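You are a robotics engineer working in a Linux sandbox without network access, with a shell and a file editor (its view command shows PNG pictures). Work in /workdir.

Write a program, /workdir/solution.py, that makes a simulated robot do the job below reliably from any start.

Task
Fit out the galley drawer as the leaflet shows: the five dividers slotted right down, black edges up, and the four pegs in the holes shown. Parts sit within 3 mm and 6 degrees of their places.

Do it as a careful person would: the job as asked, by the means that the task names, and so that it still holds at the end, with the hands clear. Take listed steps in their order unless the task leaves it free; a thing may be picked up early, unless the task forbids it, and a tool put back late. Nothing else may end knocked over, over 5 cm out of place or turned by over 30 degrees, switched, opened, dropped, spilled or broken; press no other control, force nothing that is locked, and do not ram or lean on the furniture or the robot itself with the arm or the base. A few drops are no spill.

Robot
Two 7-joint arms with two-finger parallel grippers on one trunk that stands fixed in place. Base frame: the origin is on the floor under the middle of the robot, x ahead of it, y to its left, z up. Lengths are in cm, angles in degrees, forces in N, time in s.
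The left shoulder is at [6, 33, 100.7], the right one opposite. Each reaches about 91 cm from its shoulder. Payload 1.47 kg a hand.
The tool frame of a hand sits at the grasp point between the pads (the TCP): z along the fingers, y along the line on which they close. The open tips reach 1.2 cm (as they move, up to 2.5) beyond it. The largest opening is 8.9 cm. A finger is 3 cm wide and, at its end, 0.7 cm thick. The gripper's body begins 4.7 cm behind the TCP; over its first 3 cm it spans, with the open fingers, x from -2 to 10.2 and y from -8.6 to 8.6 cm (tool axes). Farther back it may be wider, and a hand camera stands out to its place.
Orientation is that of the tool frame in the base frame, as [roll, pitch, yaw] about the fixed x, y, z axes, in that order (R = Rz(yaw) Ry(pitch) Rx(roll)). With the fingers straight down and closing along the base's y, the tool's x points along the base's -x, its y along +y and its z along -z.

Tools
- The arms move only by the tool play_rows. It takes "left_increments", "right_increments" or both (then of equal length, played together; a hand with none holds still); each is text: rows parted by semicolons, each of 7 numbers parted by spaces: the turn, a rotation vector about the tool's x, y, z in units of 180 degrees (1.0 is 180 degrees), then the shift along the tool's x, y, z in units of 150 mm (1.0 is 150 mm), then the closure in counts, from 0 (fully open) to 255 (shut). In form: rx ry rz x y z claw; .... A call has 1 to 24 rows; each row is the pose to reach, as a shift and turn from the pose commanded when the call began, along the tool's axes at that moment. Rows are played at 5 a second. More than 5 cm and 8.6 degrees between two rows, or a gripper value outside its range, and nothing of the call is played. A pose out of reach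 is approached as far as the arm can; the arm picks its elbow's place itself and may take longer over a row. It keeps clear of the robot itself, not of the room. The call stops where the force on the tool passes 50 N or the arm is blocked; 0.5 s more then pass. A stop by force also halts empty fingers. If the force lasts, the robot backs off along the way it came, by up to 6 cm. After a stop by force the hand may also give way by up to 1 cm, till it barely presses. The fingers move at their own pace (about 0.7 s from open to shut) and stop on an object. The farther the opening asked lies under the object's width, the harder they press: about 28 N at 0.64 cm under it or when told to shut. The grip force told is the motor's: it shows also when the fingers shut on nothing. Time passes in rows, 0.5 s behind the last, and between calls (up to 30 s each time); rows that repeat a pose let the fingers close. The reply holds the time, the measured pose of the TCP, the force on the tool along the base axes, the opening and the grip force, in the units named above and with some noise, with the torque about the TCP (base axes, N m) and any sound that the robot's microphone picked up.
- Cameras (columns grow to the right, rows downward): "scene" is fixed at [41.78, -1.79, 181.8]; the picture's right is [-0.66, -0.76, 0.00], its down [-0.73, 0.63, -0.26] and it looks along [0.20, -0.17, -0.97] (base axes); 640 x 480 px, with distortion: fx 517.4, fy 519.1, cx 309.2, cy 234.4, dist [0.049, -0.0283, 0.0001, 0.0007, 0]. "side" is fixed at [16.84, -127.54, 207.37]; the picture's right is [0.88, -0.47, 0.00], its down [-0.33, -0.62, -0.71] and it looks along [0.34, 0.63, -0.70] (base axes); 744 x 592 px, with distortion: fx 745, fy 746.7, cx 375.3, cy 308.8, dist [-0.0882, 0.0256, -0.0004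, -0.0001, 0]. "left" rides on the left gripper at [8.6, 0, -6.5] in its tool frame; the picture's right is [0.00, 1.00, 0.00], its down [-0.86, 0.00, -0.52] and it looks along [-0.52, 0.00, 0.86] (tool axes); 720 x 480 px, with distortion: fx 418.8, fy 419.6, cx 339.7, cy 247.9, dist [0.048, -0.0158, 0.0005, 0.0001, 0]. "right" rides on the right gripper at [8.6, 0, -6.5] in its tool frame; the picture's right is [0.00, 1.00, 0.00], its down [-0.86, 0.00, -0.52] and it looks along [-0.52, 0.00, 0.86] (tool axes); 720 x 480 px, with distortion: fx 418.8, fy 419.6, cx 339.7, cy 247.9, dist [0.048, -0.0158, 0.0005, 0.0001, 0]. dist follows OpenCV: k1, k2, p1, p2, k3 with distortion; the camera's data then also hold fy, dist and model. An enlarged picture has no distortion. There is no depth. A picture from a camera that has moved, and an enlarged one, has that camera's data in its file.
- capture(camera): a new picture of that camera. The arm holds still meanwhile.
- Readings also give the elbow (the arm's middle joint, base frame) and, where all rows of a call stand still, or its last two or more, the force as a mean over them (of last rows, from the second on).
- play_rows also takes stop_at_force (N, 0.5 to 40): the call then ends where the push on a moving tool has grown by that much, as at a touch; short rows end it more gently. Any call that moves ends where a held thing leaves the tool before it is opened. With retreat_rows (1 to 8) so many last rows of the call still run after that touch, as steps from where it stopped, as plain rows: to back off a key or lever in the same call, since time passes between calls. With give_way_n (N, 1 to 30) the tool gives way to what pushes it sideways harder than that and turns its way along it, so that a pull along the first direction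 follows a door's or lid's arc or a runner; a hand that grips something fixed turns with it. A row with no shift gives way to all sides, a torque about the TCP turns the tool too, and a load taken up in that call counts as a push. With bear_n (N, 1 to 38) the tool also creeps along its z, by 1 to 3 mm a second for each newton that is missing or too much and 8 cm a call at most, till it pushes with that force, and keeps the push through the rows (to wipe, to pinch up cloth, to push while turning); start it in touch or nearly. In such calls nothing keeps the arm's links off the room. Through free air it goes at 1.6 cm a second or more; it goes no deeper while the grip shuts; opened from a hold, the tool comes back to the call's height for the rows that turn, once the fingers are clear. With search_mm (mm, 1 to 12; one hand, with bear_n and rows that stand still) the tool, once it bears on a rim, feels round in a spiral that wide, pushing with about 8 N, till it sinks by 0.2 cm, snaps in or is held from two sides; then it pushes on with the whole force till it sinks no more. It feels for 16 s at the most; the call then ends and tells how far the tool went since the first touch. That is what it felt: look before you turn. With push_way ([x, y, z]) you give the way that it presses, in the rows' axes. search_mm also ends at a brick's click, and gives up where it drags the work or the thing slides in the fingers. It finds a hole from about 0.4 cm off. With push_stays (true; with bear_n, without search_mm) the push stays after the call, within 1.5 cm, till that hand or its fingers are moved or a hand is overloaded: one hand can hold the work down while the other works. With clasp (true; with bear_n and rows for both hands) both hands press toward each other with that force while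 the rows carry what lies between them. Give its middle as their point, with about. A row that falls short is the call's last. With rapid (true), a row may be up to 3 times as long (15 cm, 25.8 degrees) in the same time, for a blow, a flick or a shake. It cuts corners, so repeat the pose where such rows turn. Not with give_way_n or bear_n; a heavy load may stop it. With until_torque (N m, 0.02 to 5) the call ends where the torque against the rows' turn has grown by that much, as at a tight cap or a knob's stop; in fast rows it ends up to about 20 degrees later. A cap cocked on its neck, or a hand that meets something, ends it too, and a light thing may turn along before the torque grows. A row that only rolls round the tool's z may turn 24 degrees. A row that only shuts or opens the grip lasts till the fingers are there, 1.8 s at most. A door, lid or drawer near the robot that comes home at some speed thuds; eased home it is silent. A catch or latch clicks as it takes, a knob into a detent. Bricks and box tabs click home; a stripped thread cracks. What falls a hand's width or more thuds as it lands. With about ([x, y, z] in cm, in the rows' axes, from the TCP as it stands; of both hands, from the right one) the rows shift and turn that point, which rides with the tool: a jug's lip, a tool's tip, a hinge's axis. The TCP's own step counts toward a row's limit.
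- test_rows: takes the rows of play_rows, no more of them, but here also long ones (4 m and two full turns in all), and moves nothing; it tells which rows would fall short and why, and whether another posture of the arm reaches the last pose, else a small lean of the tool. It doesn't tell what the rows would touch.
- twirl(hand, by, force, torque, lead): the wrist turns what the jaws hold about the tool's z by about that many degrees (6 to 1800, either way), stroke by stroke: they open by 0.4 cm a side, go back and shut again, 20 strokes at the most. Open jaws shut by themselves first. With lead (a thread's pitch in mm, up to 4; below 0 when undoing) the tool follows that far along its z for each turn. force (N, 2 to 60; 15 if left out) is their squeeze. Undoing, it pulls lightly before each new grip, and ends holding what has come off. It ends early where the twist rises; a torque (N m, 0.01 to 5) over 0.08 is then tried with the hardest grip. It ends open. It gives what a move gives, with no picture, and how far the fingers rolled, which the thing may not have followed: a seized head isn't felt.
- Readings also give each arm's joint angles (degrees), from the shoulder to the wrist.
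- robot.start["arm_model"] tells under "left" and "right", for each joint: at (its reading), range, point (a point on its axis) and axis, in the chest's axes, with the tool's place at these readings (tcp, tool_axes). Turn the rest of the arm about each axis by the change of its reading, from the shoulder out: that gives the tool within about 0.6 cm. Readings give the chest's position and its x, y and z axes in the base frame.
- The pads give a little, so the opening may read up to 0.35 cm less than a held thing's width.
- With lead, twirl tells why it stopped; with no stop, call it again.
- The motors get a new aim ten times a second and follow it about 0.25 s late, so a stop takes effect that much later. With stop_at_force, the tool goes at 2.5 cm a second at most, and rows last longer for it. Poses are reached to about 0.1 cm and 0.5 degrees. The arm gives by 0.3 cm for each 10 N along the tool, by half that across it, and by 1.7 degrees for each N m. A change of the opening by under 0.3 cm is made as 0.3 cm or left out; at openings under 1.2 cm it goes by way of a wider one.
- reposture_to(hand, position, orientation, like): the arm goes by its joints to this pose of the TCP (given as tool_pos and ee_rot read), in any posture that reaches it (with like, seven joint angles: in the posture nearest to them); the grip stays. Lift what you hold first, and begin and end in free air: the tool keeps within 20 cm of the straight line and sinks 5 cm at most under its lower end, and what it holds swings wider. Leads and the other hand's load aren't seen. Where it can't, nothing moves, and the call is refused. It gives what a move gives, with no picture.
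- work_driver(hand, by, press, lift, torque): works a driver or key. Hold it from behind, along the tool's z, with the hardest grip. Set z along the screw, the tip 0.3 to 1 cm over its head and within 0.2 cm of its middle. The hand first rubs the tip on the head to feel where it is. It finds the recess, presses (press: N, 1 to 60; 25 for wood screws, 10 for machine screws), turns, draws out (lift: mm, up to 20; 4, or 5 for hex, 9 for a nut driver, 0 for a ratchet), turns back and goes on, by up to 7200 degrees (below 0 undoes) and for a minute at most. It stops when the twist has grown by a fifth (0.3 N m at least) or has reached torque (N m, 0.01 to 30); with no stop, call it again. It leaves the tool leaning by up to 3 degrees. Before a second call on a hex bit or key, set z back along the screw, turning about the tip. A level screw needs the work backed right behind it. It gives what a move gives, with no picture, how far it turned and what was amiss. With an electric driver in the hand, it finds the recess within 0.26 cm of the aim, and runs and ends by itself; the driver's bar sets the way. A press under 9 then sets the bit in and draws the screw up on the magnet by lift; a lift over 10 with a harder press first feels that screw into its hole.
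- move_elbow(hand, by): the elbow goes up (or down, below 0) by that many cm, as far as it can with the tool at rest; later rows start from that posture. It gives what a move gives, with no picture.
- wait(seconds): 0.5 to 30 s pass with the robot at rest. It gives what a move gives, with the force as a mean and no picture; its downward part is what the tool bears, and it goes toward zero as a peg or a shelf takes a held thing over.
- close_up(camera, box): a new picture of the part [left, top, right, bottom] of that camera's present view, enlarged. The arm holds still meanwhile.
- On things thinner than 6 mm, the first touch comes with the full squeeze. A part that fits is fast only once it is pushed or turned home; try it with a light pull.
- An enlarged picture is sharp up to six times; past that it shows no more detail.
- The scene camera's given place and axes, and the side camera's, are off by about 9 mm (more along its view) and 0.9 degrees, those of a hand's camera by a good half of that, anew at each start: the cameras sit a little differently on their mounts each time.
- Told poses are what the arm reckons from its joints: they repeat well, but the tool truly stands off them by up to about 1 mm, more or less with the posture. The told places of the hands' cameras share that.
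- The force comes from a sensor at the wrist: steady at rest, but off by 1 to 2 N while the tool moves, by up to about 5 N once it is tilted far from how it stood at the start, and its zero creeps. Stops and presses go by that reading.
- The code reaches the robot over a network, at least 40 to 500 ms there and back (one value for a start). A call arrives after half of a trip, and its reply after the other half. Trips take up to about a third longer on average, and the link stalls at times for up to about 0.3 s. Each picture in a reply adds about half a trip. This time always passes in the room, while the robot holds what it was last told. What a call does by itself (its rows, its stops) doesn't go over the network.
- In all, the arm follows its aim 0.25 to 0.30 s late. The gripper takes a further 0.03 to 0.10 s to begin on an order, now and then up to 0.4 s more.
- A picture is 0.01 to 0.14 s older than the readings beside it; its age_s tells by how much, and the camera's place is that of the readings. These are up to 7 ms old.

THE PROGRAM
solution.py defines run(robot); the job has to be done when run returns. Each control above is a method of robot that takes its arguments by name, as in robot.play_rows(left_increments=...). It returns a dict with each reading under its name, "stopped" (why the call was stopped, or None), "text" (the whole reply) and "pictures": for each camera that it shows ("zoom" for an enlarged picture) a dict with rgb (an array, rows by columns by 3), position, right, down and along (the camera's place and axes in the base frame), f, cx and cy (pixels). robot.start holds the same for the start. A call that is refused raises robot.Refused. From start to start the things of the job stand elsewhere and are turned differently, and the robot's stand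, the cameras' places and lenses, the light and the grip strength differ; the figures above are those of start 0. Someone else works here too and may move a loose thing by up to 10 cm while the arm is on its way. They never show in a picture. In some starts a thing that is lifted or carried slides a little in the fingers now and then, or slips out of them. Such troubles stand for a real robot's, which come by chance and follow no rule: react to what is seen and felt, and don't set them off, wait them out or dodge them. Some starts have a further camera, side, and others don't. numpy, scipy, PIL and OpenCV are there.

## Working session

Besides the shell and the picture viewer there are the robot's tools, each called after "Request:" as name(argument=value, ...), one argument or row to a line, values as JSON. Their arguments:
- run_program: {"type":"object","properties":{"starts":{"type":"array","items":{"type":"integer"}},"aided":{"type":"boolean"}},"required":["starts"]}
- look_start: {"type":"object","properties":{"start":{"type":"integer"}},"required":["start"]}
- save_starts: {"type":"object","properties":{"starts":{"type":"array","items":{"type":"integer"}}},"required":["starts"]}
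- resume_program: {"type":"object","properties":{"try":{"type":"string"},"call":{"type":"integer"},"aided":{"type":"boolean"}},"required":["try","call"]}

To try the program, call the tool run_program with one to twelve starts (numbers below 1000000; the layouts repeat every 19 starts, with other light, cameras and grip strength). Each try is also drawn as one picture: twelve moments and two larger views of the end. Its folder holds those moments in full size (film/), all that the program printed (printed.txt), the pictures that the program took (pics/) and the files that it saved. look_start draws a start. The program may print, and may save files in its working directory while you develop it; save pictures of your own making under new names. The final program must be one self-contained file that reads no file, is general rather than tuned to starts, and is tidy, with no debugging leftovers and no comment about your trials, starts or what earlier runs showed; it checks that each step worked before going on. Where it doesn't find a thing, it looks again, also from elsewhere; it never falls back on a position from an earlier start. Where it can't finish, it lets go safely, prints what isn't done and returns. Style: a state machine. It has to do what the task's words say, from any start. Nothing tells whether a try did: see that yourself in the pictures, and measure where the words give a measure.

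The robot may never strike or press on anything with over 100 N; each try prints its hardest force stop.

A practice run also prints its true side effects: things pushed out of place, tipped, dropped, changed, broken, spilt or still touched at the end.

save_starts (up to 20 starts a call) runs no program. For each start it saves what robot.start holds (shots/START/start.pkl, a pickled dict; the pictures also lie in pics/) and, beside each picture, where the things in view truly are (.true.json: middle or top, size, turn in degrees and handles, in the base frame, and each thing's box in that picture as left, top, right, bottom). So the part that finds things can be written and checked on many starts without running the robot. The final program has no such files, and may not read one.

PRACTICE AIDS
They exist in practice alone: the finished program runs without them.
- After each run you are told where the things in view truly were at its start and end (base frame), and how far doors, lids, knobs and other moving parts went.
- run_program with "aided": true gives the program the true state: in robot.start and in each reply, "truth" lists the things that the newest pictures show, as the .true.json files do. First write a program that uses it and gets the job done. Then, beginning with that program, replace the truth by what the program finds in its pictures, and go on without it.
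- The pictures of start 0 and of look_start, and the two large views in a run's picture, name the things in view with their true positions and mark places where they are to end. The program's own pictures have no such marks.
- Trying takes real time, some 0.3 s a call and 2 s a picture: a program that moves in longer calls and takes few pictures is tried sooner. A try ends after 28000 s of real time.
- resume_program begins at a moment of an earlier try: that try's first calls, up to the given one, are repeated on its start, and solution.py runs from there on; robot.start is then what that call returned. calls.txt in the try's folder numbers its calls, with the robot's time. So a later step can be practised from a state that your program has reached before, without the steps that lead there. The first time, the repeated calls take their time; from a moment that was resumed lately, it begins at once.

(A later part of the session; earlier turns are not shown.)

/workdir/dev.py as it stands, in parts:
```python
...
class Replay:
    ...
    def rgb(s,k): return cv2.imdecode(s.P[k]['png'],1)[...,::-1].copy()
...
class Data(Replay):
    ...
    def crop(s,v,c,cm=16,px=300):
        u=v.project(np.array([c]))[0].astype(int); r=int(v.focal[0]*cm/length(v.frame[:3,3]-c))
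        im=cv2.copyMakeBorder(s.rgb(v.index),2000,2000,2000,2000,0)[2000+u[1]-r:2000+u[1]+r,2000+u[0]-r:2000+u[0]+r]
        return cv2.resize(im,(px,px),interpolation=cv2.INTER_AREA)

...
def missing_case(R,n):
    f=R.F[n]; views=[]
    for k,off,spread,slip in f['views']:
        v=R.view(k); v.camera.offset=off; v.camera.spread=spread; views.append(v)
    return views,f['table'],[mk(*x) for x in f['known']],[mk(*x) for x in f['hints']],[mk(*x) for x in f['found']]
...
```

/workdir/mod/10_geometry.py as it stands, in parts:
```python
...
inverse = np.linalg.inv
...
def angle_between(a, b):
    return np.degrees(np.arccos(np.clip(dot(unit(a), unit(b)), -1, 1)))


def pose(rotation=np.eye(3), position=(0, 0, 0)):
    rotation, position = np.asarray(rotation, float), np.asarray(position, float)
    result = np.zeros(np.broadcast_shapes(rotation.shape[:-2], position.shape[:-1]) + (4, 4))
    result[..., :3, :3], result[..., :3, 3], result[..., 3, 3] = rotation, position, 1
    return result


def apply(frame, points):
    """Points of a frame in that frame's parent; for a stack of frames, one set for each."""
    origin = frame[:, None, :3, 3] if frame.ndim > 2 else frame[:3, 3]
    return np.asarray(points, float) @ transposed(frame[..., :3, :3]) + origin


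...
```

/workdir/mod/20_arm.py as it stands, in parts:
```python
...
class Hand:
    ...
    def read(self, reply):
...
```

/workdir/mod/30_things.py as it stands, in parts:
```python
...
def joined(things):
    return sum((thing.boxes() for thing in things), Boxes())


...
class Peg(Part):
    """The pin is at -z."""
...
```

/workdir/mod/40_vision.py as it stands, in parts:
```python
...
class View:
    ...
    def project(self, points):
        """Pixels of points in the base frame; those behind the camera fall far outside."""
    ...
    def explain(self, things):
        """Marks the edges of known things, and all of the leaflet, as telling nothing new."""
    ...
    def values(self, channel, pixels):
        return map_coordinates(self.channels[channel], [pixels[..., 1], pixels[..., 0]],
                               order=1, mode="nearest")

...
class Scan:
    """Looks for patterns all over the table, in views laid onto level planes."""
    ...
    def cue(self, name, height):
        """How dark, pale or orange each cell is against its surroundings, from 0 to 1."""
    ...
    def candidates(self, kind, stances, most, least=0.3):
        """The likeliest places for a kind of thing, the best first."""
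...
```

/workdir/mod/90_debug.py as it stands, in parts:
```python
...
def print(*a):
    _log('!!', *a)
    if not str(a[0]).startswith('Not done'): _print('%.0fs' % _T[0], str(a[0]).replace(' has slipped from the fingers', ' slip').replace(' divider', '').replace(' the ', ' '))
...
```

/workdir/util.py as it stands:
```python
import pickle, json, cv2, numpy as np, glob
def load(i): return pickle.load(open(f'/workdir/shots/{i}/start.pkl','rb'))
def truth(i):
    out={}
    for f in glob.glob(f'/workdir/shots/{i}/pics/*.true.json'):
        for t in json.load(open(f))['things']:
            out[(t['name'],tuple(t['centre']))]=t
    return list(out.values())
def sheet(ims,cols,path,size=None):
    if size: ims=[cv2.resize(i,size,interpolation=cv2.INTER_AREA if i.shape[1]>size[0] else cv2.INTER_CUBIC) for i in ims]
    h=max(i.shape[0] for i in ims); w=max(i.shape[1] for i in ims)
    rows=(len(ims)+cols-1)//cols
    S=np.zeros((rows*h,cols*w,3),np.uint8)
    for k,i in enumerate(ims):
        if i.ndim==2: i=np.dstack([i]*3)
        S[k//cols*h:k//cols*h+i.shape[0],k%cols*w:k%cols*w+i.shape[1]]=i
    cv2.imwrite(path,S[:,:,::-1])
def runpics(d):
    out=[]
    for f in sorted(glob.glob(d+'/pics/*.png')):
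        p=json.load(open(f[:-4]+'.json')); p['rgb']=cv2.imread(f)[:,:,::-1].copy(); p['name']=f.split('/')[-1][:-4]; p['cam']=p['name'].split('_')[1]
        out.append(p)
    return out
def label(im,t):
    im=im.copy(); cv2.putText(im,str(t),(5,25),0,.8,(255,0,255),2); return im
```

```bash
cd /workdir && cat st; cat lg; cat dev.py; G='STATE (pick|hand_over|set_down|move|drag)|missing|!!|DROP' ./st 21 51 1000 1600
```

```text
#!/bin/bash
# st run start from to  : state-level log
awk -v a=${3:-0} -v b=${4:-99999} '$1>=a && $1<=b' /workdir/runs/$(printf %03d $1)_start$2/log.txt | grep -E "${G:-STATE (pick|hand_over|set_down|move|insert)|missing|!!|DROP}" | sed 's/  */ /g; s/\[ /[/g; s/ \]/]/g; s/ divider//; s/ in the drawer//; s/\(missing#[0-9]* [0-9]*s\) \[\([0-9]*\)[0-9, ]*, \([0-9]*\)\]/\1 v\2-\3/; s/peg\[[^]]*\] t[01] [0-9/]*//g; s/  */ /g' | cut -c1-${W:-230}
#!/bin/bash
# lg run start pattern before after [max]
grep -m${6:-1} -B${4:-6} -A${5:-0} -E "$3" /workdir/runs/$(printf %03d $1)_start$2/log.txt | sed 's/  */ /g; s/\[ /[/g; s/ \]/]/g' | cut -c1-${W:-210}
import sys,glob
sys.path.insert(0,'/workdir')
from util import *
for _f in sorted(glob.glob('/workdir/mod/[0-8]*.py')): exec(compile(open(_f).read(),_f,'exec'))
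np.set_printoptions(precision=2,suppress=True,linewidth=160)
def pin(p,P):
    d=np.asarray(P)-p['position']; z=np.maximum(d@np.array(p['along']),.5)
    return np.stack([p['f']*(d@np.array(p['right']))/z+p['cx'],p['f']*(d@np.array(p['down']))/z+p['cy']],-1)
def drawboxes(im,p,B,col=(0,255,0)):
    for c in B.corners():
        u=np.clip(pin(p,c),-5000,5000).round().astype(int)
        for i in range(8):
            for b in(1,2,4):
                if not i&b: cv2.line(im,tuple(map(int,u[i])),tuple(map(int,u[i|b])),col,1,cv2.LINE_AA)
    return im
def yaw_of(T): return np.degrees(np.arctan2(T[1,0],T[0,0]))
def drawedges(v,rgb,things,sc=1,scenery=None):
    im=cv2.resize(rgb,None,fx=sc,fy=sc,interpolation=cv2.INTER_CUBIC)
    for t in things:
        if not hasattr(t,'edges'): continue
        P=apply(t.pose,np.array([e[0] for e in t.edges(apply(inverse(t.pose),v.frame[:3,3]))]))
        sc_=sum((o.boxes() for o in things if o is not t or t.hides_own_edges),Boxes())
        for u in v.project(P[v.shows(P,sc_)]): cv2.circle(im,(int(round((u[0]+.5)*sc-.5)),int(round((u[1]+.5)*sc-.5))),2,(0,255,255),-1)
    return im
def robot_shape(s):
    B=Boxes()
    for h in HANDS:
        a=Arm(s,h); q=s[h+'_joint angles']; B=B+a.shape(q)+hand_shape(s[h+'_grip_width']).at(a.tool(q))
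    return B
def true_drawer(t):
    R=spin(Z,t['yaw']); return pose(R,np.r_[t['centre'][:2],74]+1.05*R[:,1])
Seat_=namedtuple('Seat_','kind frame')
def true_world(i):
    s=load(i); tr=truth(i); w=World(); w.drawer=Drawer(true_drawer([t for t in tr if t['name']=='galley drawer'][0]))
    for t in tr:
        if t['name']=='cross divider': w.parts.append(Cross(pose(spin(Z,t['yaw']),t['centre'])))
        if t['name']=='comb divider': w.parts.append(Comb(pose(spin(Z,t['yaw']),t['centre'])))
        if t['name']=='bowl peg':
            R=spin(Z,t['yaw']+90)@spin(Y,90) if t['tilt']>45 else np.eye(3)
            w.parts.append(Peg(pose(R,t['centre'])))
    for kind,off,hl,hw in((Cross,0,12.5,7.5),(Comb,-3,11.5,8)):
        g=[p for p in w.parts if type(p) is kind]; R=g[0].pose[:3,:3]; c=np.mean([p.position for p in g],0); c[2]=74
        w.boards.append(Board(pose(R,c),kind))
    v=View(Camera('scene'),s['pictures']['scene'],robot_shape(s)); d=search(Drawer,[v],74); l=search(Leaflet,[v],74,[d],12,[1.5]) or Scan([v],74,d.boxes()).candidates(Leaflet,Leaflet.stances,1)[0]
    fit([v],{d:d.freedom(),l:l.freedom()}); l.pose=w.drawer.pose@inverse(d.pose)@l.pose; w.leaflet=l
    return s,w

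# ---- replay of logged runs
class Replay:
    def __init__(s,run,start='*'):
        s.dir=glob.glob('/workdir/runs/%03d_start%s'%(run,start))[0]; s.P,s.F=pickle.load(open(s.dir+'/fits.pkl','rb')); s.cams={}
    def rgb(s,k): return cv2.imdecode(s.P[k]['png'],1)[...,::-1].copy()
    def view(s,k):
        p=s.P[k]; c=s.cams.setdefault(p['cam'],Camera(p['cam'])); v=View(c,dict(p,rgb=s.rgb(k)),Boxes(*p['shape'])); v.index=k; return v
    def load(s,n,after=False):
        f=s.F[n]; views=[]
        for k,off,spread,slip in f['views']:
            v=s.view(k); v.camera.offset=off; v.camera.spread=spread; v.slip=slip*after; views.append(v)
        fr={globals()[t](a if after else b):free for t,b,a,free in f['things']}; others=[]
        for t,p,frames,halves in f['others']:
            o=mkboard(p,frames,halves) if t=='Board' else globals()[t](p,FLAT_PLAY if t=='Shade' else None); others.append(o)
        return views,fr,others,f['reach']
    def draw(s,views,things,others,path,cols=2,size=(720,480),crop=None):
        ims=[]
        for v in views:
            im=drawedges(v,s.rgb(v.index),list(things)+list(others),2)
            if crop is not None:
                u=v.project(crop)*2; lo=np.clip(u.min(0)-40,0,v.size*2-50).astype(int); hi=np.clip(u.max(0)+40,lo+50,v.size*2).astype(int); im=im[lo[1]:hi[1],lo[0]:hi[0]]
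            k=min(size[0]/im.shape[1],size[1]/im.shape[0]); im=cv2.resize(im,None,fx=k,fy=k,interpolation=cv2.INTER_AREA if k<1 else cv2.INTER_CUBIC)
            ims.append(label(im,'%d %s'%(v.index,v.camera.name)))
        sheet(ims,cols,path)
    def recal(s):
        views,fr,others,reach=s.load(0,True); d=list(fr)[0]
        for c in s.cams.values(): c.spread=np.diag(c.tolerance**2)
        fit(views,{d:d.freedom((2,2,.25,.05,.05,5))},reach=.3,calibrate=True); return d

class Data(Replay):
    def __init__(s,run,start):
        Replay.__init__(s,run,start); s.D=pickle.load(open(s.dir+'/data.pkl','rb'))
    def case(s,n):
        d=s.D[n]; views=[s.view(k) for k in d['views']]
        for v in views: v.camera.offset,v.camera.spread=d['cams'][v.camera.name]
        things=[]
        for t,p,frames,halves,seated in d['things']:
            o=mkboard(p,frames,halves) if t=='Board' else globals()[t](p); o.seated=seated; things.append(o)
        return views,things,d
    def crop(s,v,c,cm=16,px=300):
        u=v.project(np.array([c]))[0].astype(int); r=int(v.focal[0]*cm/length(v.frame[:3,3]-c))
        im=cv2.copyMakeBorder(s.rgb(v.index),2000,2000,2000,2000,0)[2000+u[1]-r:2000+u[1]+r,2000+u[0]-r:2000+u[0]+r]
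        return cv2.resize(im,(px,px),interpolation=cv2.INTER_AREA)

def mkboard(p,frames,halves):
    kind=Cross if halves[0][0]>12 else Comb
    return Board(p@pose(position=(0,3,0)) if kind is Comb and len(halves)==1 else p,kind)

def mk(t,p,frames,halves,play=None):
    return mkboard(p,frames,halves) if t=='Board' else globals()[t](p,play)
def missing_case(R,n):
    f=R.F[n]; views=[]
    for k,off,spread,slip in f['views']:
        v=R.view(k); v.camera.offset=off; v.camera.spread=spread; views.append(v)
    return views,f['table'],[mk(*x) for x in f['known']],[mk(*x) for x in f['hints']],[mk(*x) for x in f['found']]
def world_case(R,n,start):
    """world, hands (at rest), planner, seats after missing#n"""
    f=R.F[n]; w=World(); w.table=f['table']; seats=divider_seats()+[Seat(Peg,x,y) for y in (4,-4) for x in (-13.5,-6.5)]
    for t in [mk(*x) for x in f['known']+f['found']]:
        if type(t) is Drawer: w.drawer=t
        elif type(t) is Leaflet: w.leaflet=t
        elif type(t) is Board: w.boards.append(t)
        else: w.parts.append(t)
    for p in w.parts:
        for s in seats:
            if s.holds(p,w.drawer): p.seat=s
    w.note_boards()
    s=load(start%19); hands={h:Hand(h,s) for h in HANDS}; pl=Planner(w,hands)
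    for h in hands.values(): put(h,pl.rest(h))
    return w,hands,pl,[s for s in seats if all(p.seat is not s for p in w.parts)]
def put(h,q):
    h.joints=np.array(q); h.tool=h.arm.tool(h.joints)
    if h.part: h.part.pose=h.tool@h.hold
1021.1 STATE hand_over
1096.2 STATE pick right peg at (-13.5, -4) cost 1.9 tool [-1.08 0. 3.31] [0.77 -0. -0.64] W2.0+1.4 [69. -38.2 77.5] t1
1121.1 DROP peg [68.01 -4.6 89.71]
1123.7 !! carry: the peg has slipped from the fingers
1200.5 missing#90 22s v190-204 peg[64.1 -7. 79.4] t149 403/412/13
1200.5 STATE pick right peg at (-13.5, -4) cost 10.1 tool [0.18 0. -5.67] [0.34 -0. 0.94] W1.0+1.4 GRAZE [64.1 -7. 79.4] t149
1248.1 !! pick: the right hand did not get hold of the peg
1275.2 missing#94 4s v208-212 peg[64.1 -7. 79.4] t149 75/75/3
1275.2 STATE pick right peg at (-13.5, -4) cost 10.1 tool [0.18 0. -5.67] [0.34 -0. 0.94] W1.0+1.4 GRAZE [64.1 -7. 79.4] t149
1299.5 !! pick: the right hand did not get hold of the peg
1327.6 missing#98 4s v216-220 peg[64.2 -6.9 79.2] t145 76/76/3
1327.6 STATE pick right peg at (-13.5, -4) cost 10.3 tool [0.18 0. -5.67] [0.34 -0. 0.94] W1.0+1.4 GRAZE [64.2 -6.9 79.2] t145
1351.8 !! pick: the right hand did not get hold of the peg
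1381.0 missing#102 4s v224-228 peg[64.4 -6.8 79.2] t143 81/81/3
1381.0 STATE pick right peg at (-13.5, -4) cost 10.4 tool [0.18 0. -5.67] [0.34 -0. 0.94] W1.0+1.4 GRAZE [64.4 -6.8 79.2] t143
1405.3 !! pick: the right hand did not get hold of the peg
1433.7 missing#106 4s v232-236 peg[64.6 -6.6 79.] t141 83/83/3
1433.7 STATE pick right peg at (-13.5, -4) cost 10.7 tool [0.18 0. -5.67] [0.34 -0. 0.94] W1.0+1.4 GRAZE [64.6 -6.6 79.] t141
1459.4 !! pick: the right hand did not get hold of the peg
1488.0 missing#110 4s v240-244 peg[64.9 -6.3 78.5] t39 79/80/3
1488.0 STATE pick left None cost 2.4 tool [-4.8 0. 2.68] [0. -0. -1.] W0.6+1.4 [61.8 -5.5 78.1] t0
1542.6 STATE set_down
```

```bash
cd /workdir && G='STATE (pick|hand_over|set_down|move|drag)|missing|!!|DROP' ./st 21 55 600 1200; echo; G='STATE (pick|hand_over|set_down|move|drag)|missing|!!|DROP' ./st 21 57 500 3000
```

```text
 601.5 STATE pick right peg at (-6.5, 4) cost 1.8 tool [-0.81 0. 3.55] [0.57 -0. -0.82] W2.0+1.4 [70.3 -36.6 77.4] t0
 662.5 STATE pick right peg at (-13.5, -4) cost 1.8 tool [-1.08 0. 3.31] [0.77 -0. -0.64] W2.0+1.4 [75.3 -30.9 78.1] t4
 669.6 !! pick: the peg is not where it was
 700.6 missing#68 4s v124-128 peg[74.6 -36.4 75.] t90 274/302/4 
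 700.6 STATE pick right peg at (-13.5, -4) cost 1.8 tool [-1.08 0. 3.31] [0.77 -0. -0.64] W2.0+1.4 [79.6 -36.1 77.4] t0
 773.2 STATE pick right peg at (-6.5, -4) cost 9.9 tool [-1.96 0. -2.8] [1. -0. -0.] W2.0+1.4 GRAZE [74.6 -36.4 75.] t90
 792.6 STATE hand_over
 832.9 !! carry: no clear way for the left arm
 832.9 !! carry: no clear way for the left arm
 832.9 !! carry: no clear way for the left arm
 832.9 STATE set_down
 844.3 !! set_down: the hand caught on something as it drew back
 932.1 missing#85 22s v151-165 peg[63.5 -9.1 78.9] t26 442/464/13
 932.1 STATE pick left peg at (-6.5, -4) cost 4.4 tool [-0.61 0. 5.26] [0.71 -0. -0.71] W2.0+1.4 GRAZE [63.5 -9.1 78.9] t26
 978.3 !! pick: the peg has slipped from the fingers
1063.0 missing#89 7s v169-183 
1063.0 STATE pick right peg at (-6.5, -4) cost 3.7 tool [-0.61 0. 5.26] [0.71 -0. -0.71] W2.0+1.4 GRAZE [64.1 -9.3 79.2] t0
1138.1 STATE move_drawer left [6.59 -0.23] cost 4.2 tool [-5. -12.15 6.49] [0. -0. -1.] W2.7+1.4 [62.4 5.4 74.] t0
1191.2 missing#103 0s v204-210

 546.3 STATE pick right peg at (-13.5, 4) cost 2.1 tool [-1.08 0. 3.31] [0.77 -0. -0.64] W2.0+1.4 [62.8 -52.6 77.4] t0
 567.7 DROP peg [71.24 -20.42 92.17]
 570.2 !! carry: the peg has slipped from the fingers
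 639.1 missing#44 22s v90-104 peg[73.9 -19. 78.7] t33 518/545/14
 639.1 STATE pick right peg at (-13.5, 4) cost 6.1 tool [-0.61 0. 5.26] [0.71 -0. -0.71] W2.0+1.4 GRAZE [73.9 -19. 78.7] t33
 723.9 STATE pick right peg at (-6.5, 4) cost 1.9 tool [-0.81 0. 3.55] [0.57 -0. -0.82] W2.0+1.4 [73.6 -49.2 77.4] t0
 744.2 DROP peg [71.39 -12.97 91.72]
 747.4 !! carry: the peg has slipped from the fingers
 810.8 missing#59 8s v123-137 
 810.8 STATE pick right peg at (-6.5, 4) cost 3.5 tool [-0.03 0. 4.65] [0.5 -0. -0.87] W2.0+1.4 GRAZE [71.3 -12.8 79.1] t0
 880.6 STATE pick right peg at (-13.5, -4) cost 1.8 tool [-1.08 0. 3.31] [0.77 -0. -0.64] W2.0+1.4 [74.9 -54.4 77.3] t0
 902.2 DROP peg [70.8 -15.16 89.05]
 904.7 !! carry: the peg has slipped from the fingers
 971.6 missing#72 28s v156-170 
1027.1 missing#75 39s v156-176 
1102.0 missing#78 57s v156-184 
1173.2 missing#81 65s v156-192 
1173.2 STATE pick right peg at (-13.5, -4) cost 2.2 tool [-1.08 0. 3.31] [0.77 -0. -0.64] W2.0+1.4 [89.9 -42.7 77.3] t0
1314.7 !! choose: no peg can be brought to its place
1376.5 missing#114 24s v236-250
1427.8 missing#117 33s v236-256
1501.7 missing#120 46s v236-264
1575.5 missing#123 48s v236-272
1610.0 !! Not done: peg at (-6.5, -4)
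```

```bash
cd /workdir && ./lg 21 51 '1248.1 !!' 14 1; echo; ./lg 21 55 '669.6 !!' 12 0; echo;  ./lg 21 55 '832.9 !!' 25 16
```

```text
1200.5 fit#89 [190, 191, 192, 193, 194, 195, 196, 197, 198, 199, 200, 201, 202, 203, 204] drawe 2632/2999/14 d=[0.03 0.03 -0. -0. -0. 0.03] comb 660/778/14 d=[0.06 0.05 -0.05 0.05 0.07 -0.22] cross 702/862/14 d
1200.5 missing#90 22s [190, 191, 192, 193, 194, 195, 196, 197, 198, 199, 200, 201, 202, 203, 204] peg[88.1 -39.6 77.4] t1 323/343/6 peg[64.1 -7. 79.4] t149 403/412/13
1200.5 STATE choose
1200.5 STATE pick right peg at (-13.5, -4) in the drawer cost 10.1 tool [0.18 0. -5.67] [0.34 -0. 0.94] W1.0+1.4 GRAZE [64.1 -7. 79.4] t149
1230.6 grip right 2.4 -> 2.4 [0. 0.1 -0.5]
1232.6 repose right True [56. -38. 98.] dq 1 w 2.4
1234.5 repose right True [58. -12. 89.] dq 1 w 2.4
1234.5 repose right True [58. -12. 89.] dq 1 w 2.4
1235.7 fit#91 [205, 206, 207] peg 69/69/2 d=[-0.1 0.02 0.27 -2.01 0.37 -0.75]
1237.9 slide right True to [57.92 -12.31 89.04] err [-0. 0.03 -0.02] rot 0.07 F [0. 0.8 -0.8] w 2.4 slack 31.9
1242.2 slide right True to [61.97 -8.72 84.6] err [-0. 0.01 0.03] rot 0.07 F [0.5 0.7 -1.] w 2.4 slack 26.6
1243.6 grip right 0 -> 0.0 [0.4 0.7 -1.2]
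1245.0 grip right 2.4 -> 2.4 [0.4 0.7 -1.1]
1248.1 slide right True to [57.92 -12.28 89.02] err [-0.02 -0.05 -0.02] rot 0.00 F [-0.4 0.2 -0.6] w 2.4 slack 32.0
1248.1 !! pick: the right hand did not get hold of the peg
1248.1 STATE recover

 658.8 repose left True [35. 43. 101.] dq 0 w 8.9
 660.7 repose right True [58. -23. 100.] dq 2 w 2.94
 662.5 repose right True [35. -43. 101.] dq 1 w 2.94
 662.5 repose right True [35. -43. 101.] dq 1 w 2.94
 662.5 STATE choose
 662.5 STATE pick right peg at (-13.5, -4) in the drawer cost 1.8 tool [-1.08 0. 3.31] [0.77 -0. -0.64] W2.0+1.4 [75.3 -30.9 78.1] t4
 664.7 grip right 3.4 -> 3.46 [-0.2 -0.1 -0.2]
 666.6 repose right True [57. -41. 97.] dq 2 w 3.46
 668.4 repose right True [69. -31. 86.] dq 1 w 3.46
 668.4 repose right True [69. -31. 86.] dq 1 w 3.46
 669.6 fit#64 [121, 122, 123] peg 19/181/0 d=[-0.08 0.09 0.03 0.02 0.35 0.]
 669.6 fit#65 [121, 122, 123] peg 16/182/0 d=[0.29 -0.3 -0.14 2.17 0.98 0.13]
 669.6 !! pick: the peg is not where it was

 802.0 repose right True [61. -12. 96.] dq 1 w 1.95
 802.0 repose right True [61. -12. 96.] dq 1 w 1.95
 802.0 repose right True [61. -12. 96.] dq 1 w 1.95
 803.2 repose right True [62. -11. 91.] dq 1 w 1.95
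 805.7 repose left True [60. 26. 93.] dq 4 w 3.36
 807.3 repose left True [60. 9. 90.] dq 1 w 3.36
 809.6 repose left True [55. 0. 96.] dq 51 w 3.36
 809.6 repose left True [55. 0. 96.] dq 51 w 3.36
 809.6 repose left True [55. 0. 96.] dq 51 w 3.36
 811.1 repose left True [54. -1. 91.] dq 0 w 3.36
 812.6 repose left True [55. 0. 96.] dq 1 w 3.36
 812.6 repose left True [55. 0. 96.] dq 1 w 3.36
 813.8 repose left True [56. -0. 91.] dq 1 w 3.36
 815.0 fit#79 [147, 148, 149, 150] peg 146/171/4 d=[0.09 -0.15 -0.01 0.01 0.02 -2.32]
 815.0 fit#80 [147, 148, 149, 150] peg 131/181/3 d=[-0.03 0.05 -0.03 0.43 0.39 0.15]
 815.0 fit#81 [147, 148, 149, 150] peg 151/170/4 d=[-0. -0. -0.01 0.2 0.18 -0.12]
 818.1 slide left True to [55.71 -0.41 91.05] err [0.04 -0.03 -0.03] rot 0.44 F [-0.7 -0.5 0.8] w 3.36 slack 30.0
 822.5 slide left True to [60.15 -5.82 90.98] err [0.01 0.06 0.03] rot 0.29 F [-0.7 -0.4 0.5] w 3.36 slack 23.4
 823.6 grip left 0 -> 1.95 [-0.8 -0.4 0.6]
 824.8 grip right 3.4 -> 3.46 [-0.4 -0.5 -0.4]
 828.3 slide right True to [57. -15.83 92.6] err [-0.02 -0.05 -0.03] rot 0.00 F [-0.4 -0.3 -0.5] w 3.46 slack 36.2
 830.6 repose right True [58. -37. 95.] dq 2 w 3.46
 832.9 repose right True [35. -43. 101.] dq 0 w 3.46
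 832.9 repose right True [35. -43. 101.] dq 0 w 3.46
 832.9 STATE carry
 832.9 !! carry: no clear way for the left arm
 832.9 STATE recover
 832.9 STATE carry
 832.9 !! carry: no clear way for the left arm
 832.9 STATE recover
 832.9 STATE carry
 832.9 !! carry: no clear way for the left arm
 832.9 STATE recover
 832.9 STATE set_down
 841.4 STOP play_rows stopped in row 19 (left hand): the force on the tool changed by as much as was asked; the commanded pose now lies on the row's line, as far along as the tool got
 841.4 slide left False to [60.15 -5.79 74.89] err [0.06 0. 11.02] rot 0.40 F [-0.8 -0.6 0.9] w 1.95 slack 22.4
 842.6 grip left 3.4 -> 3.46 [-0.5 -0.4 0.8]
 844.3 STOP play_rows stopped in row 4 (left hand): the force on the tool changed by as much as was asked; the commanded pose now lies on the row's line, as far along as the tool got
 844.3 slide left False to [55.75 -0.38 86.02] err [3.58 -4.37 0.2] rot 0.54 F [-0.6 -0.6 0.6] w 3.46 slack 23.8
 844.3 !! set_down: the hand caught on something as it drew back
 844.3 STATE recover
 847.9 slide left True to [59.33 -4.75 93.01] err [-0.04 0.03 0.05] rot 0.20 F [-0.6 -0.5 0.6] w 3.46 slack 25.0
```

```bash
cd /workdir && cat > tmp/a1.py <<'E'
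exec(open('dev.py').read())
R=Replay(21,57)
views,table,known,hints,found=missing_case(R,114)
c=np.array([73.0,-14.1,76.6])
ims=[]
for v in views:
    u=v.project(c[None])[0]
    if (u>0).all() and (u<v.size).all():
        ims.append(label(Data.crop(R,v,c,7,260),'%d %s'%(v.index,v.camera.name)))
sheet(ims,5,'tmp/a1.png')
print(known[0].pose, apply(inverse(known[0].pose),c))
E
OMP_NUM_THREADS=1 python tmp/a1.py
```

```text
[[-0.12  0.99  0.   66.69]
 [-0.99 -0.12 -0.   -5.81]
 [-0.   -0.    1.   73.96]
 [ 0.    0.    0.    1.  ]] [7.48 7.26 2.64]
```

View /workdir/tmp/a1.png

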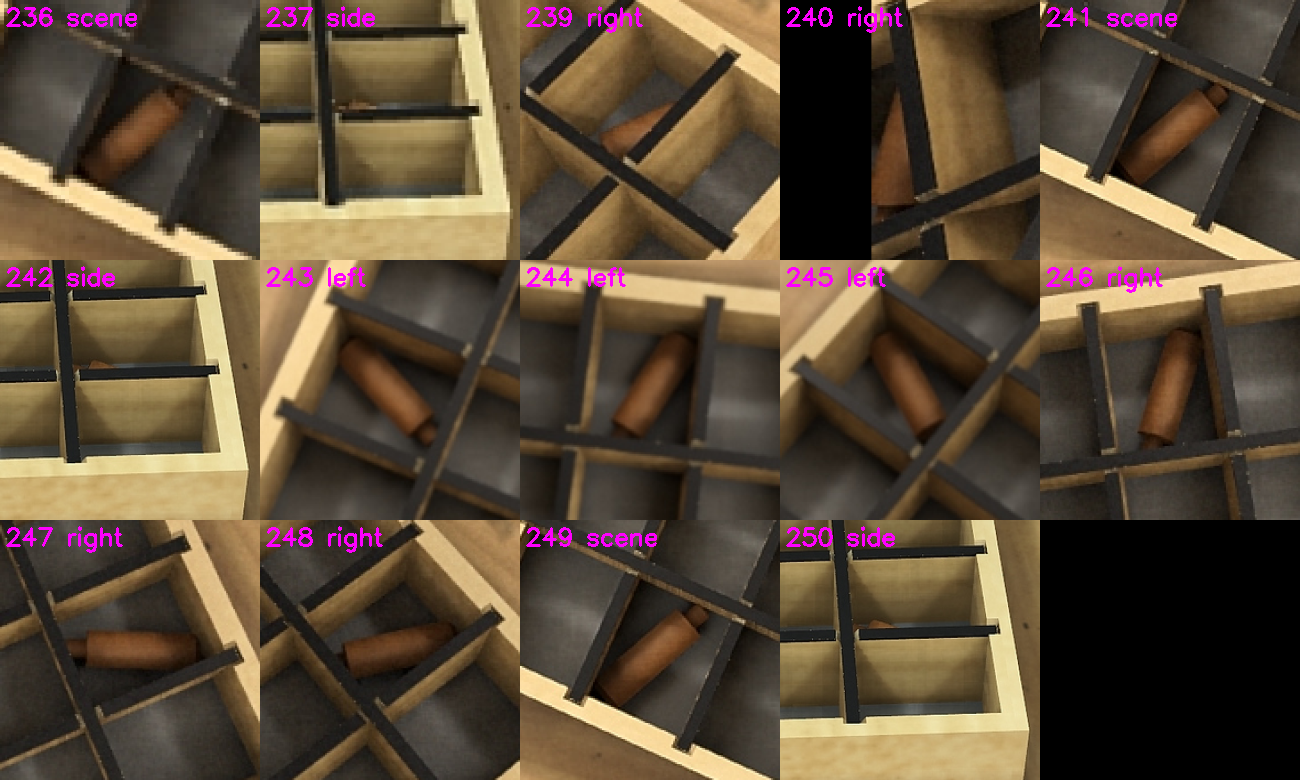

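```bash
cd /workdir && cat > tmp/a2.py <<'E'
exec(open('dev.py').read())
R=Replay(21,57)
views,table,known,hints,found=missing_case(R,114)
c=np.array([73.0,-14.1,76.6])
for v in views: v.explain(known)
sc=Scan(views,table,joined(known))
pl=sc.cue('orange',3)
i,j=int((c[0]-46)/.3),int((c[1]+72)/.3); print(pl[i-3:i+4,j-3:j+4])
for t in sc.candidates(Peg,Peg.stances,8,0.1): print(t.position, angle_between(t.pose[:3,2],Z))
for v in views:
    u=v.project(np.array([c+(0,0,1)]))
    if (u>0).all() and (u<v.size).all():
        k=u[0].astype(int); print(v.index,R.rgb(v.index)[k[1],k[0]], v.values('orange',u), np.percentile(v.channels['orange'],[30,70,95]))
ims=[]
for k in (241,244,247,239):
    v=[x for x in views if x.index==k][0]; rgb=R.rgb(k).astype(np.float32)
    L=np.log(cv2.GaussianBlur(rgb,(0,0),.7)+10)
    a=v.channels['orange']; b=(L[...,0]-L[...,1])-0.5*(L[...,1]-L[...,2])
    for p in (rgb/255,np.dstack([a*1.5+.3]*3),np.dstack([b*1.5+.1]*3)):
        ims.append(cv2.resize((np.clip(p,0,1)*255).astype(np.uint8),(480,330),interpolation=cv2.INTER_AREA))
sheet(ims,3,'tmp/a1.png')
E
OMP_NUM_THREADS=1 python tmp/a2.py
```

```text
[[0.   0.   0.03 0.19 0.25 0.33 0.44]
 [0.   0.   0.11 0.25 0.34 0.42 0.46]
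 [0.   0.05 0.16 0.32 0.38 0.48 0.41]
 [0.   0.09 0.25 0.38 0.47 0.45 0.23]
 [0.04 0.15 0.33 0.47 0.48 0.31 0.01]
 [0.06 0.27 0.38 0.43 0.39 0.1  0.  ]
 [0.11 0.27 0.4  0.4  0.2  0.   0.  ]]
[ 72.4  -13.5   78.07] 0.0
[ 58.   -30.3   78.07] 0.0
[ 82.   -15.9   76.67] 90.0
[85.3   5.7  76.67] 90.0
[ 62.2  -26.4   78.07] 0.0
[ 49.9  -24.9   74.97] 90.0
[79.6  42.9  74.97] 90.0
[ 64.3  -26.7   76.67] 90.0
236 [117  78  45] [0.39] [-0.03  0.28  0.36]
237 [43 36 18] [0.1] [-0.12  0.15  0.27]
239 [130  82  42] [0.46] [0.17 0.34 0.39]
240 [104  63  31] [0.38] [0.01 0.34 0.39]
241 [137  93  54] [0.42] [0.03 0.3  0.37]
242 [44 44 42] [-0.01] [0.12 0.24 0.3 ]
243 [147  99  61] [0.43] [-0.02  0.24  0.35]
244 [131  87  52] [0.39] [0.03 0.28 0.34]
245 [132  89  54] [0.38] [-0.02  0.23  0.32]
246 [151  99  62] [0.42] [0.03 0.31 0.37]
247 [129  84  51] [0.39] [0.   0.3  0.38]
248 [112  69  37] [0.37] [0.02 0.29 0.36]
249 [142  98  63] [0.42] [0.02 0.31 0.37]
250 [10  9  4] [0.02] [0.05 0.24 0.3 ]
```

View /workdir/tmp/a1.png

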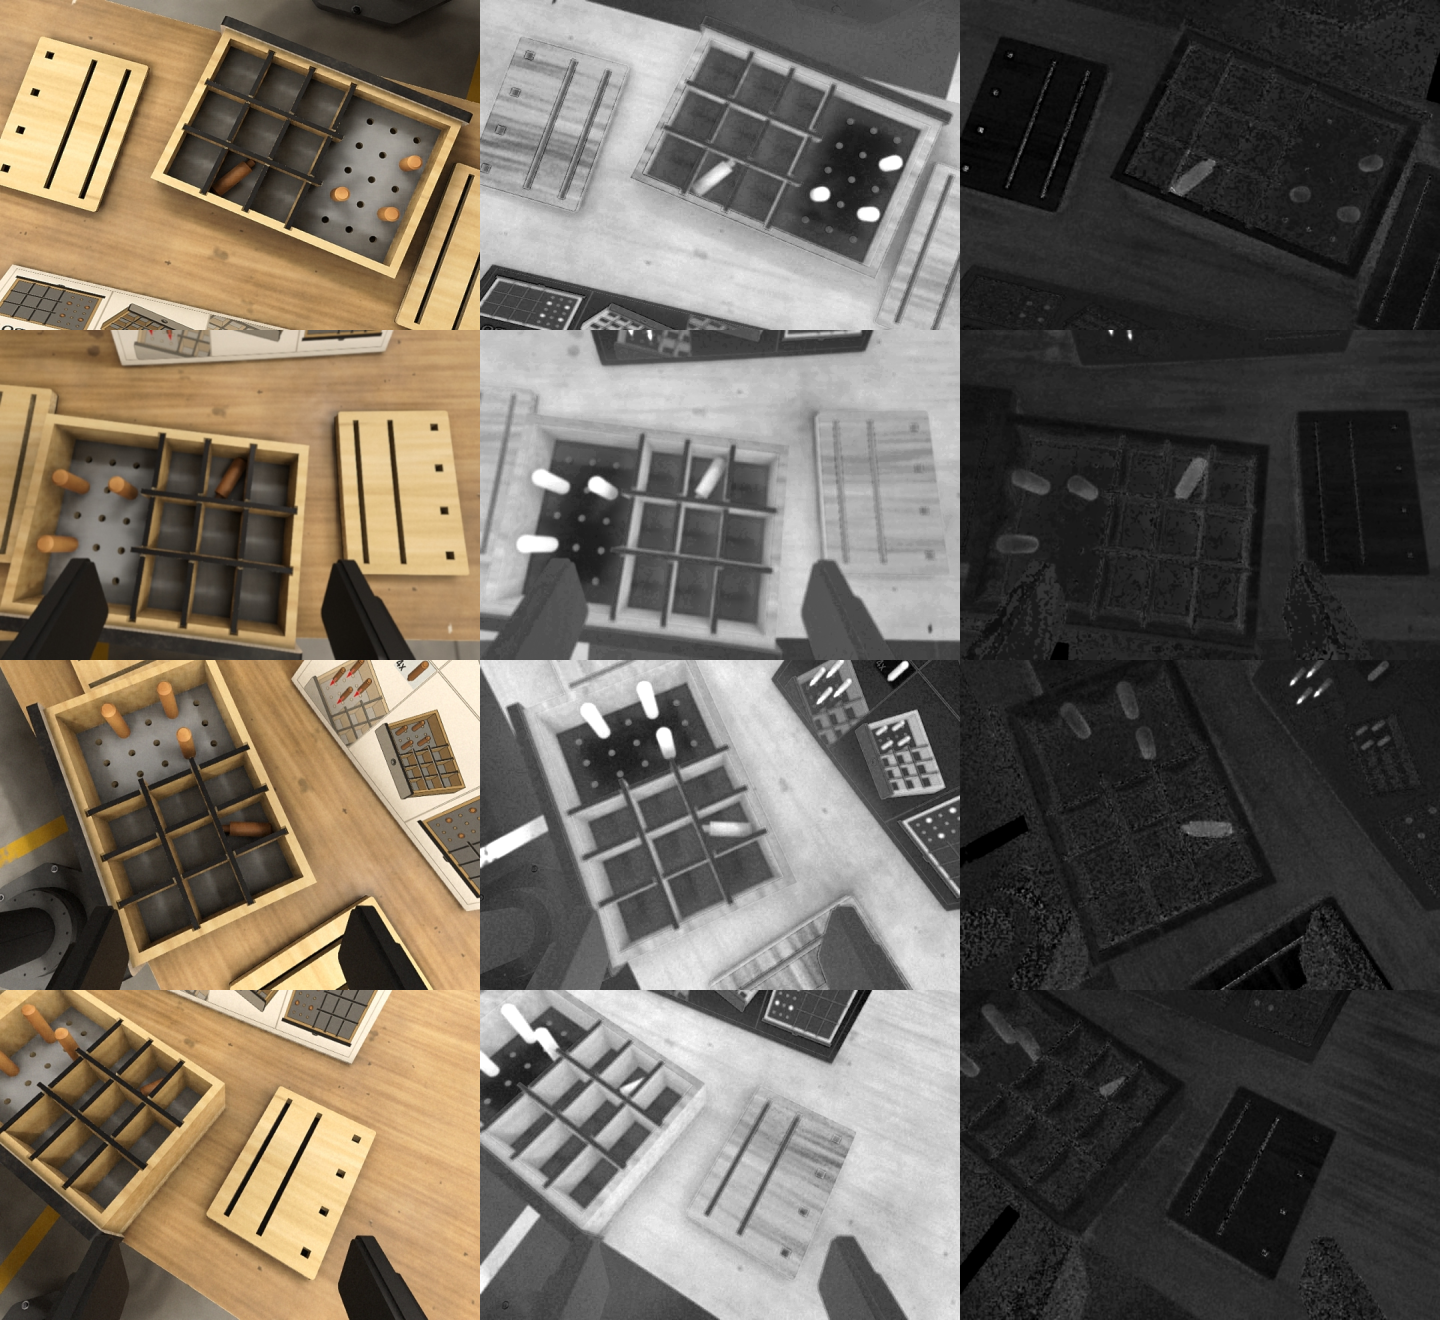

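```bash
cd /workdir && ls runs/021_start55 | head -20; grep -n -E ' 8(0[5-9]|1[0-9]|2[0-9]|3[0-3])\.[0-9]' runs/021_start55/calls.txt | cut -c1-330 | head -30; cat ed.py; cat tmp/dry.py; cat tmp/rd
```

```text
calls.txt
film
film.png
fits.pkl
log.txt
pics
printed.txt
solution.py
462:462 805.7 s reposture_to
463:463 807.3 s reposture_to
464:464 809.6 s reposture_to
465:465 811.1 s reposture_to
466:466 812.6 s reposture_to
467:467 813.8 s reposture_to
468:468 815.0 s wait
469:469 815.2 s capture
470:470 815.6 s capture
471:471 816.0 s close_up
472:472 816.3 s close_up
473:473 818.1 s play_rows
474:474 822.5 s play_rows
475:475 823.6 s play_rows
476:476 824.8 s play_rows
477:477 828.3 s play_rows
478:478 830.6 s reposture_to
479:479 832.9 s reposture_to
def sub(p,*pairs):
    p='/workdir/mod/'+[f for f in __import__('os').listdir('/workdir/mod') if f.startswith(p)][0]
    s=open(p).read()
    for a,b in pairs:
        if isinstance(a,tuple):
            i=s.index(a[0]); j=s.index(a[1],i) if a[1] else len(s); s=s[:i]+b+s[j:]
        else:
            assert s.count(a)==1,(a,s.count(a)); s=s.replace(a,b)
    open(p,'w').write(s)
# dry run of the job's handling states, without vision
exec(open('/workdir/tmp/blib.py').read())
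class Seen:
    good=True; share=1
class FakeRig:
    fixed={}
    def __init__(s,hands): s.hands=hands; s.moves=0; s.notes=[]
    def settle(s): pass
    def look(s,*a): return None
    def grip(s,h,o):
        h.claw=int(255*(1-o/FULL_OPENING)); h.opening=o if o else s.job.width
    def repose_by(s,h,*route): put(h,route[-1]); s.moves+=len(route); return True
    def slide(s,h,goal,step=1,touch=None,**k):
        for T in [h.tool@twist(untwist(inverse(h.tool)@goal)*k/4) for k in (1,2,3,4)][:0]+[goal]:
            q=h.arm.postures(T)
            if not len(q): s.notes.append('UNREACH'); return False
            q=q[length(q-h.joints,axis=1).argmin()]
            if abs(q-h.joints).max()>50: s.notes.append('JUMP%.0f'%abs(q-h.joints).max())
            put(h,q)
        return True
_m=measure; measure=lambda views,*a: _m(views,*a) if views[0] else Seen
class Dry(Job):
    def __init__(s,w,P,seats):
        s.world,s.planner,s.hands=w,P,P.hands; s.rig=FakeRig(P.hands); s.rig.job=s
        s.seats=seats; s.spare_seats=[Seat(Peg,*h) for h in Drawer.HOLES if (h[0]==-10 or abs(h[1])!=4) and h[0]>-13 and h[1]<=0]
        s.lost_at=None; s.drawer_shift=pose(); s.setbacks=s.shoves=0; s.helped=False
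    def fixed_views(s,*a): return []
    def close_on(s,hand,thing,frame,grasp): s.width=grasp.held.width; Job.close_on(s,hand,thing,frame,grasp)
    def measure_held(s,*a): pass
    def plan_drawer_move(s,goal): return False
    def insert(s):
        h=s.holder; part=h.part; g=s.present_grasp()
        s.rig.slide(h,s.world.drawer.pose@s.seat_turn@inverse(h.hold)); part.seat=s.plan.goal; s.withdraw(h,g,SEAT_PLAY); s.park(); s.world.put_drawer(s.world.drawer.pose)
        return None if s.target.seat in s.seats and not s.loose(Cross)+s.loose(Comb) or type(s.target) is not Peg and s.target.seat else s.choose
    def let_go(s,h):
        part=h.part; g=s.present_grasp(); s.rig.slide(h,shifted(h.tool,-LIFT*Z)); s.withdraw(h,g,PICK_PLAY); low=part.boxes().corners()[...,2].min()-s.world.table; part.pose=shifted(part.pose,-(low if low<1.5 else low-1.8)*Z); s.rig.notes.append('rest%s t%.0f'%(part.position.round(1),angle_between(part.pose[:3,2],Z)))
    def drag(s):
        part=s.plan.part; T=part.pose; s.width=0; Job.drag(s)
        if type(part) is Peg:
            by=part.position-T[:3,3]; ax=unit(T[:3,2]*(1,1,0)); part.pose=shifted(T,(by+ax*dot(by,ax))/2)
        return s.find_parts
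    def move_drawer(s): s.world.slide_drawer(s.plan.goal); return s.choose
    def find_parts(s): s.park(); return s.choose
def dry(n,case=None):
    w,P,part,seat=case or restore(n); w.outline=None; T=part.pose; part.pose=w.drawer.pose; w.note_outline(); part.pose=T
    have={tuple(p.seat.frame[:2,3]):p.seat for p in w.parts if p.seat}
    seats=[have.get(tuple(s.frame[:2,3]),s) for s in divider_seats()+[Seat(Peg,u,v) for v in(4,-4) for u in(-13.5,-6.5)]]
    j=Dry(w,P,seats); j.target=part; st=j.choose; o=[]; t0=time.time(); d=pd(w,part)
    for _ in range(70):
        nm=st.__name__
        if nm=='pick': o.append(('' if j.plan.part is part else '*'+j.plan.part.name[:3])+j.plan.access.hand.name[0]+gd(j.plan.access.grasp,type(part))+('t' if j.plan.access.play<1 else '')+'c%.0f'%j.plan.cost)
        elif nm=='move_drawer': o.append('ROOM%s'%untwist(j.plan.goal@inverse(pose(w.drawer.pose[:3,:3]))@pose(position=-w.drawer.position*0))[5:].round(0)+str((j.plan.goal-w.drawer.pose)[:2,3].round()))
        elif nm=='drag': o.append('DRAG%s'%(j.plan.goal-j.plan.access.frame)[:2,3].round(1))
        elif nm not in('choose','carry','find_parts'): o.append({'hand_over':'H','insert':'ok'}.get(nm,nm.upper()))
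        try: st=st()
        except Setback as e: o.append('FAIL '+str(e)); break
        if not st: break
    else: o.append('FAIL loop')
    print(n,'' if case else B[n][0],d,'|',*o,*j.rig.notes,'m%d %.0fs'%(j.rig.moves,time.time()-t0),flush=True)
if __name__=='__main__':
    for n in range(int(sys.argv[1]),len(B),int(sys.argv[2])) if sys.argv[1]!='n' else map(int,sys.argv[2:]): dry(n)
export OMP_NUM_THREADS=1 OPENBLAS_NUM_THREADS=1
(python tmp/dry.py 0 2 > tmp/o1 2>&1 &  python tmp/dry.py 1 2 > tmp/o2 2>&1; wait); cat tmp/o1 tmp/o2 | sort -k3,4 -k1n | sed 's/  */ /g; s/\[ /[/g; s/ \]/]/g' > tmp/o3; grep -E "FAIL|JUMP|UNREACH|Err|DRAG|SET_|ROOM" tmp/o3; echo double $(grep -c "H H" tmp/o3) single $(grep -c " H " tmp/o3) of $(wc -l < tmp/o3)
```

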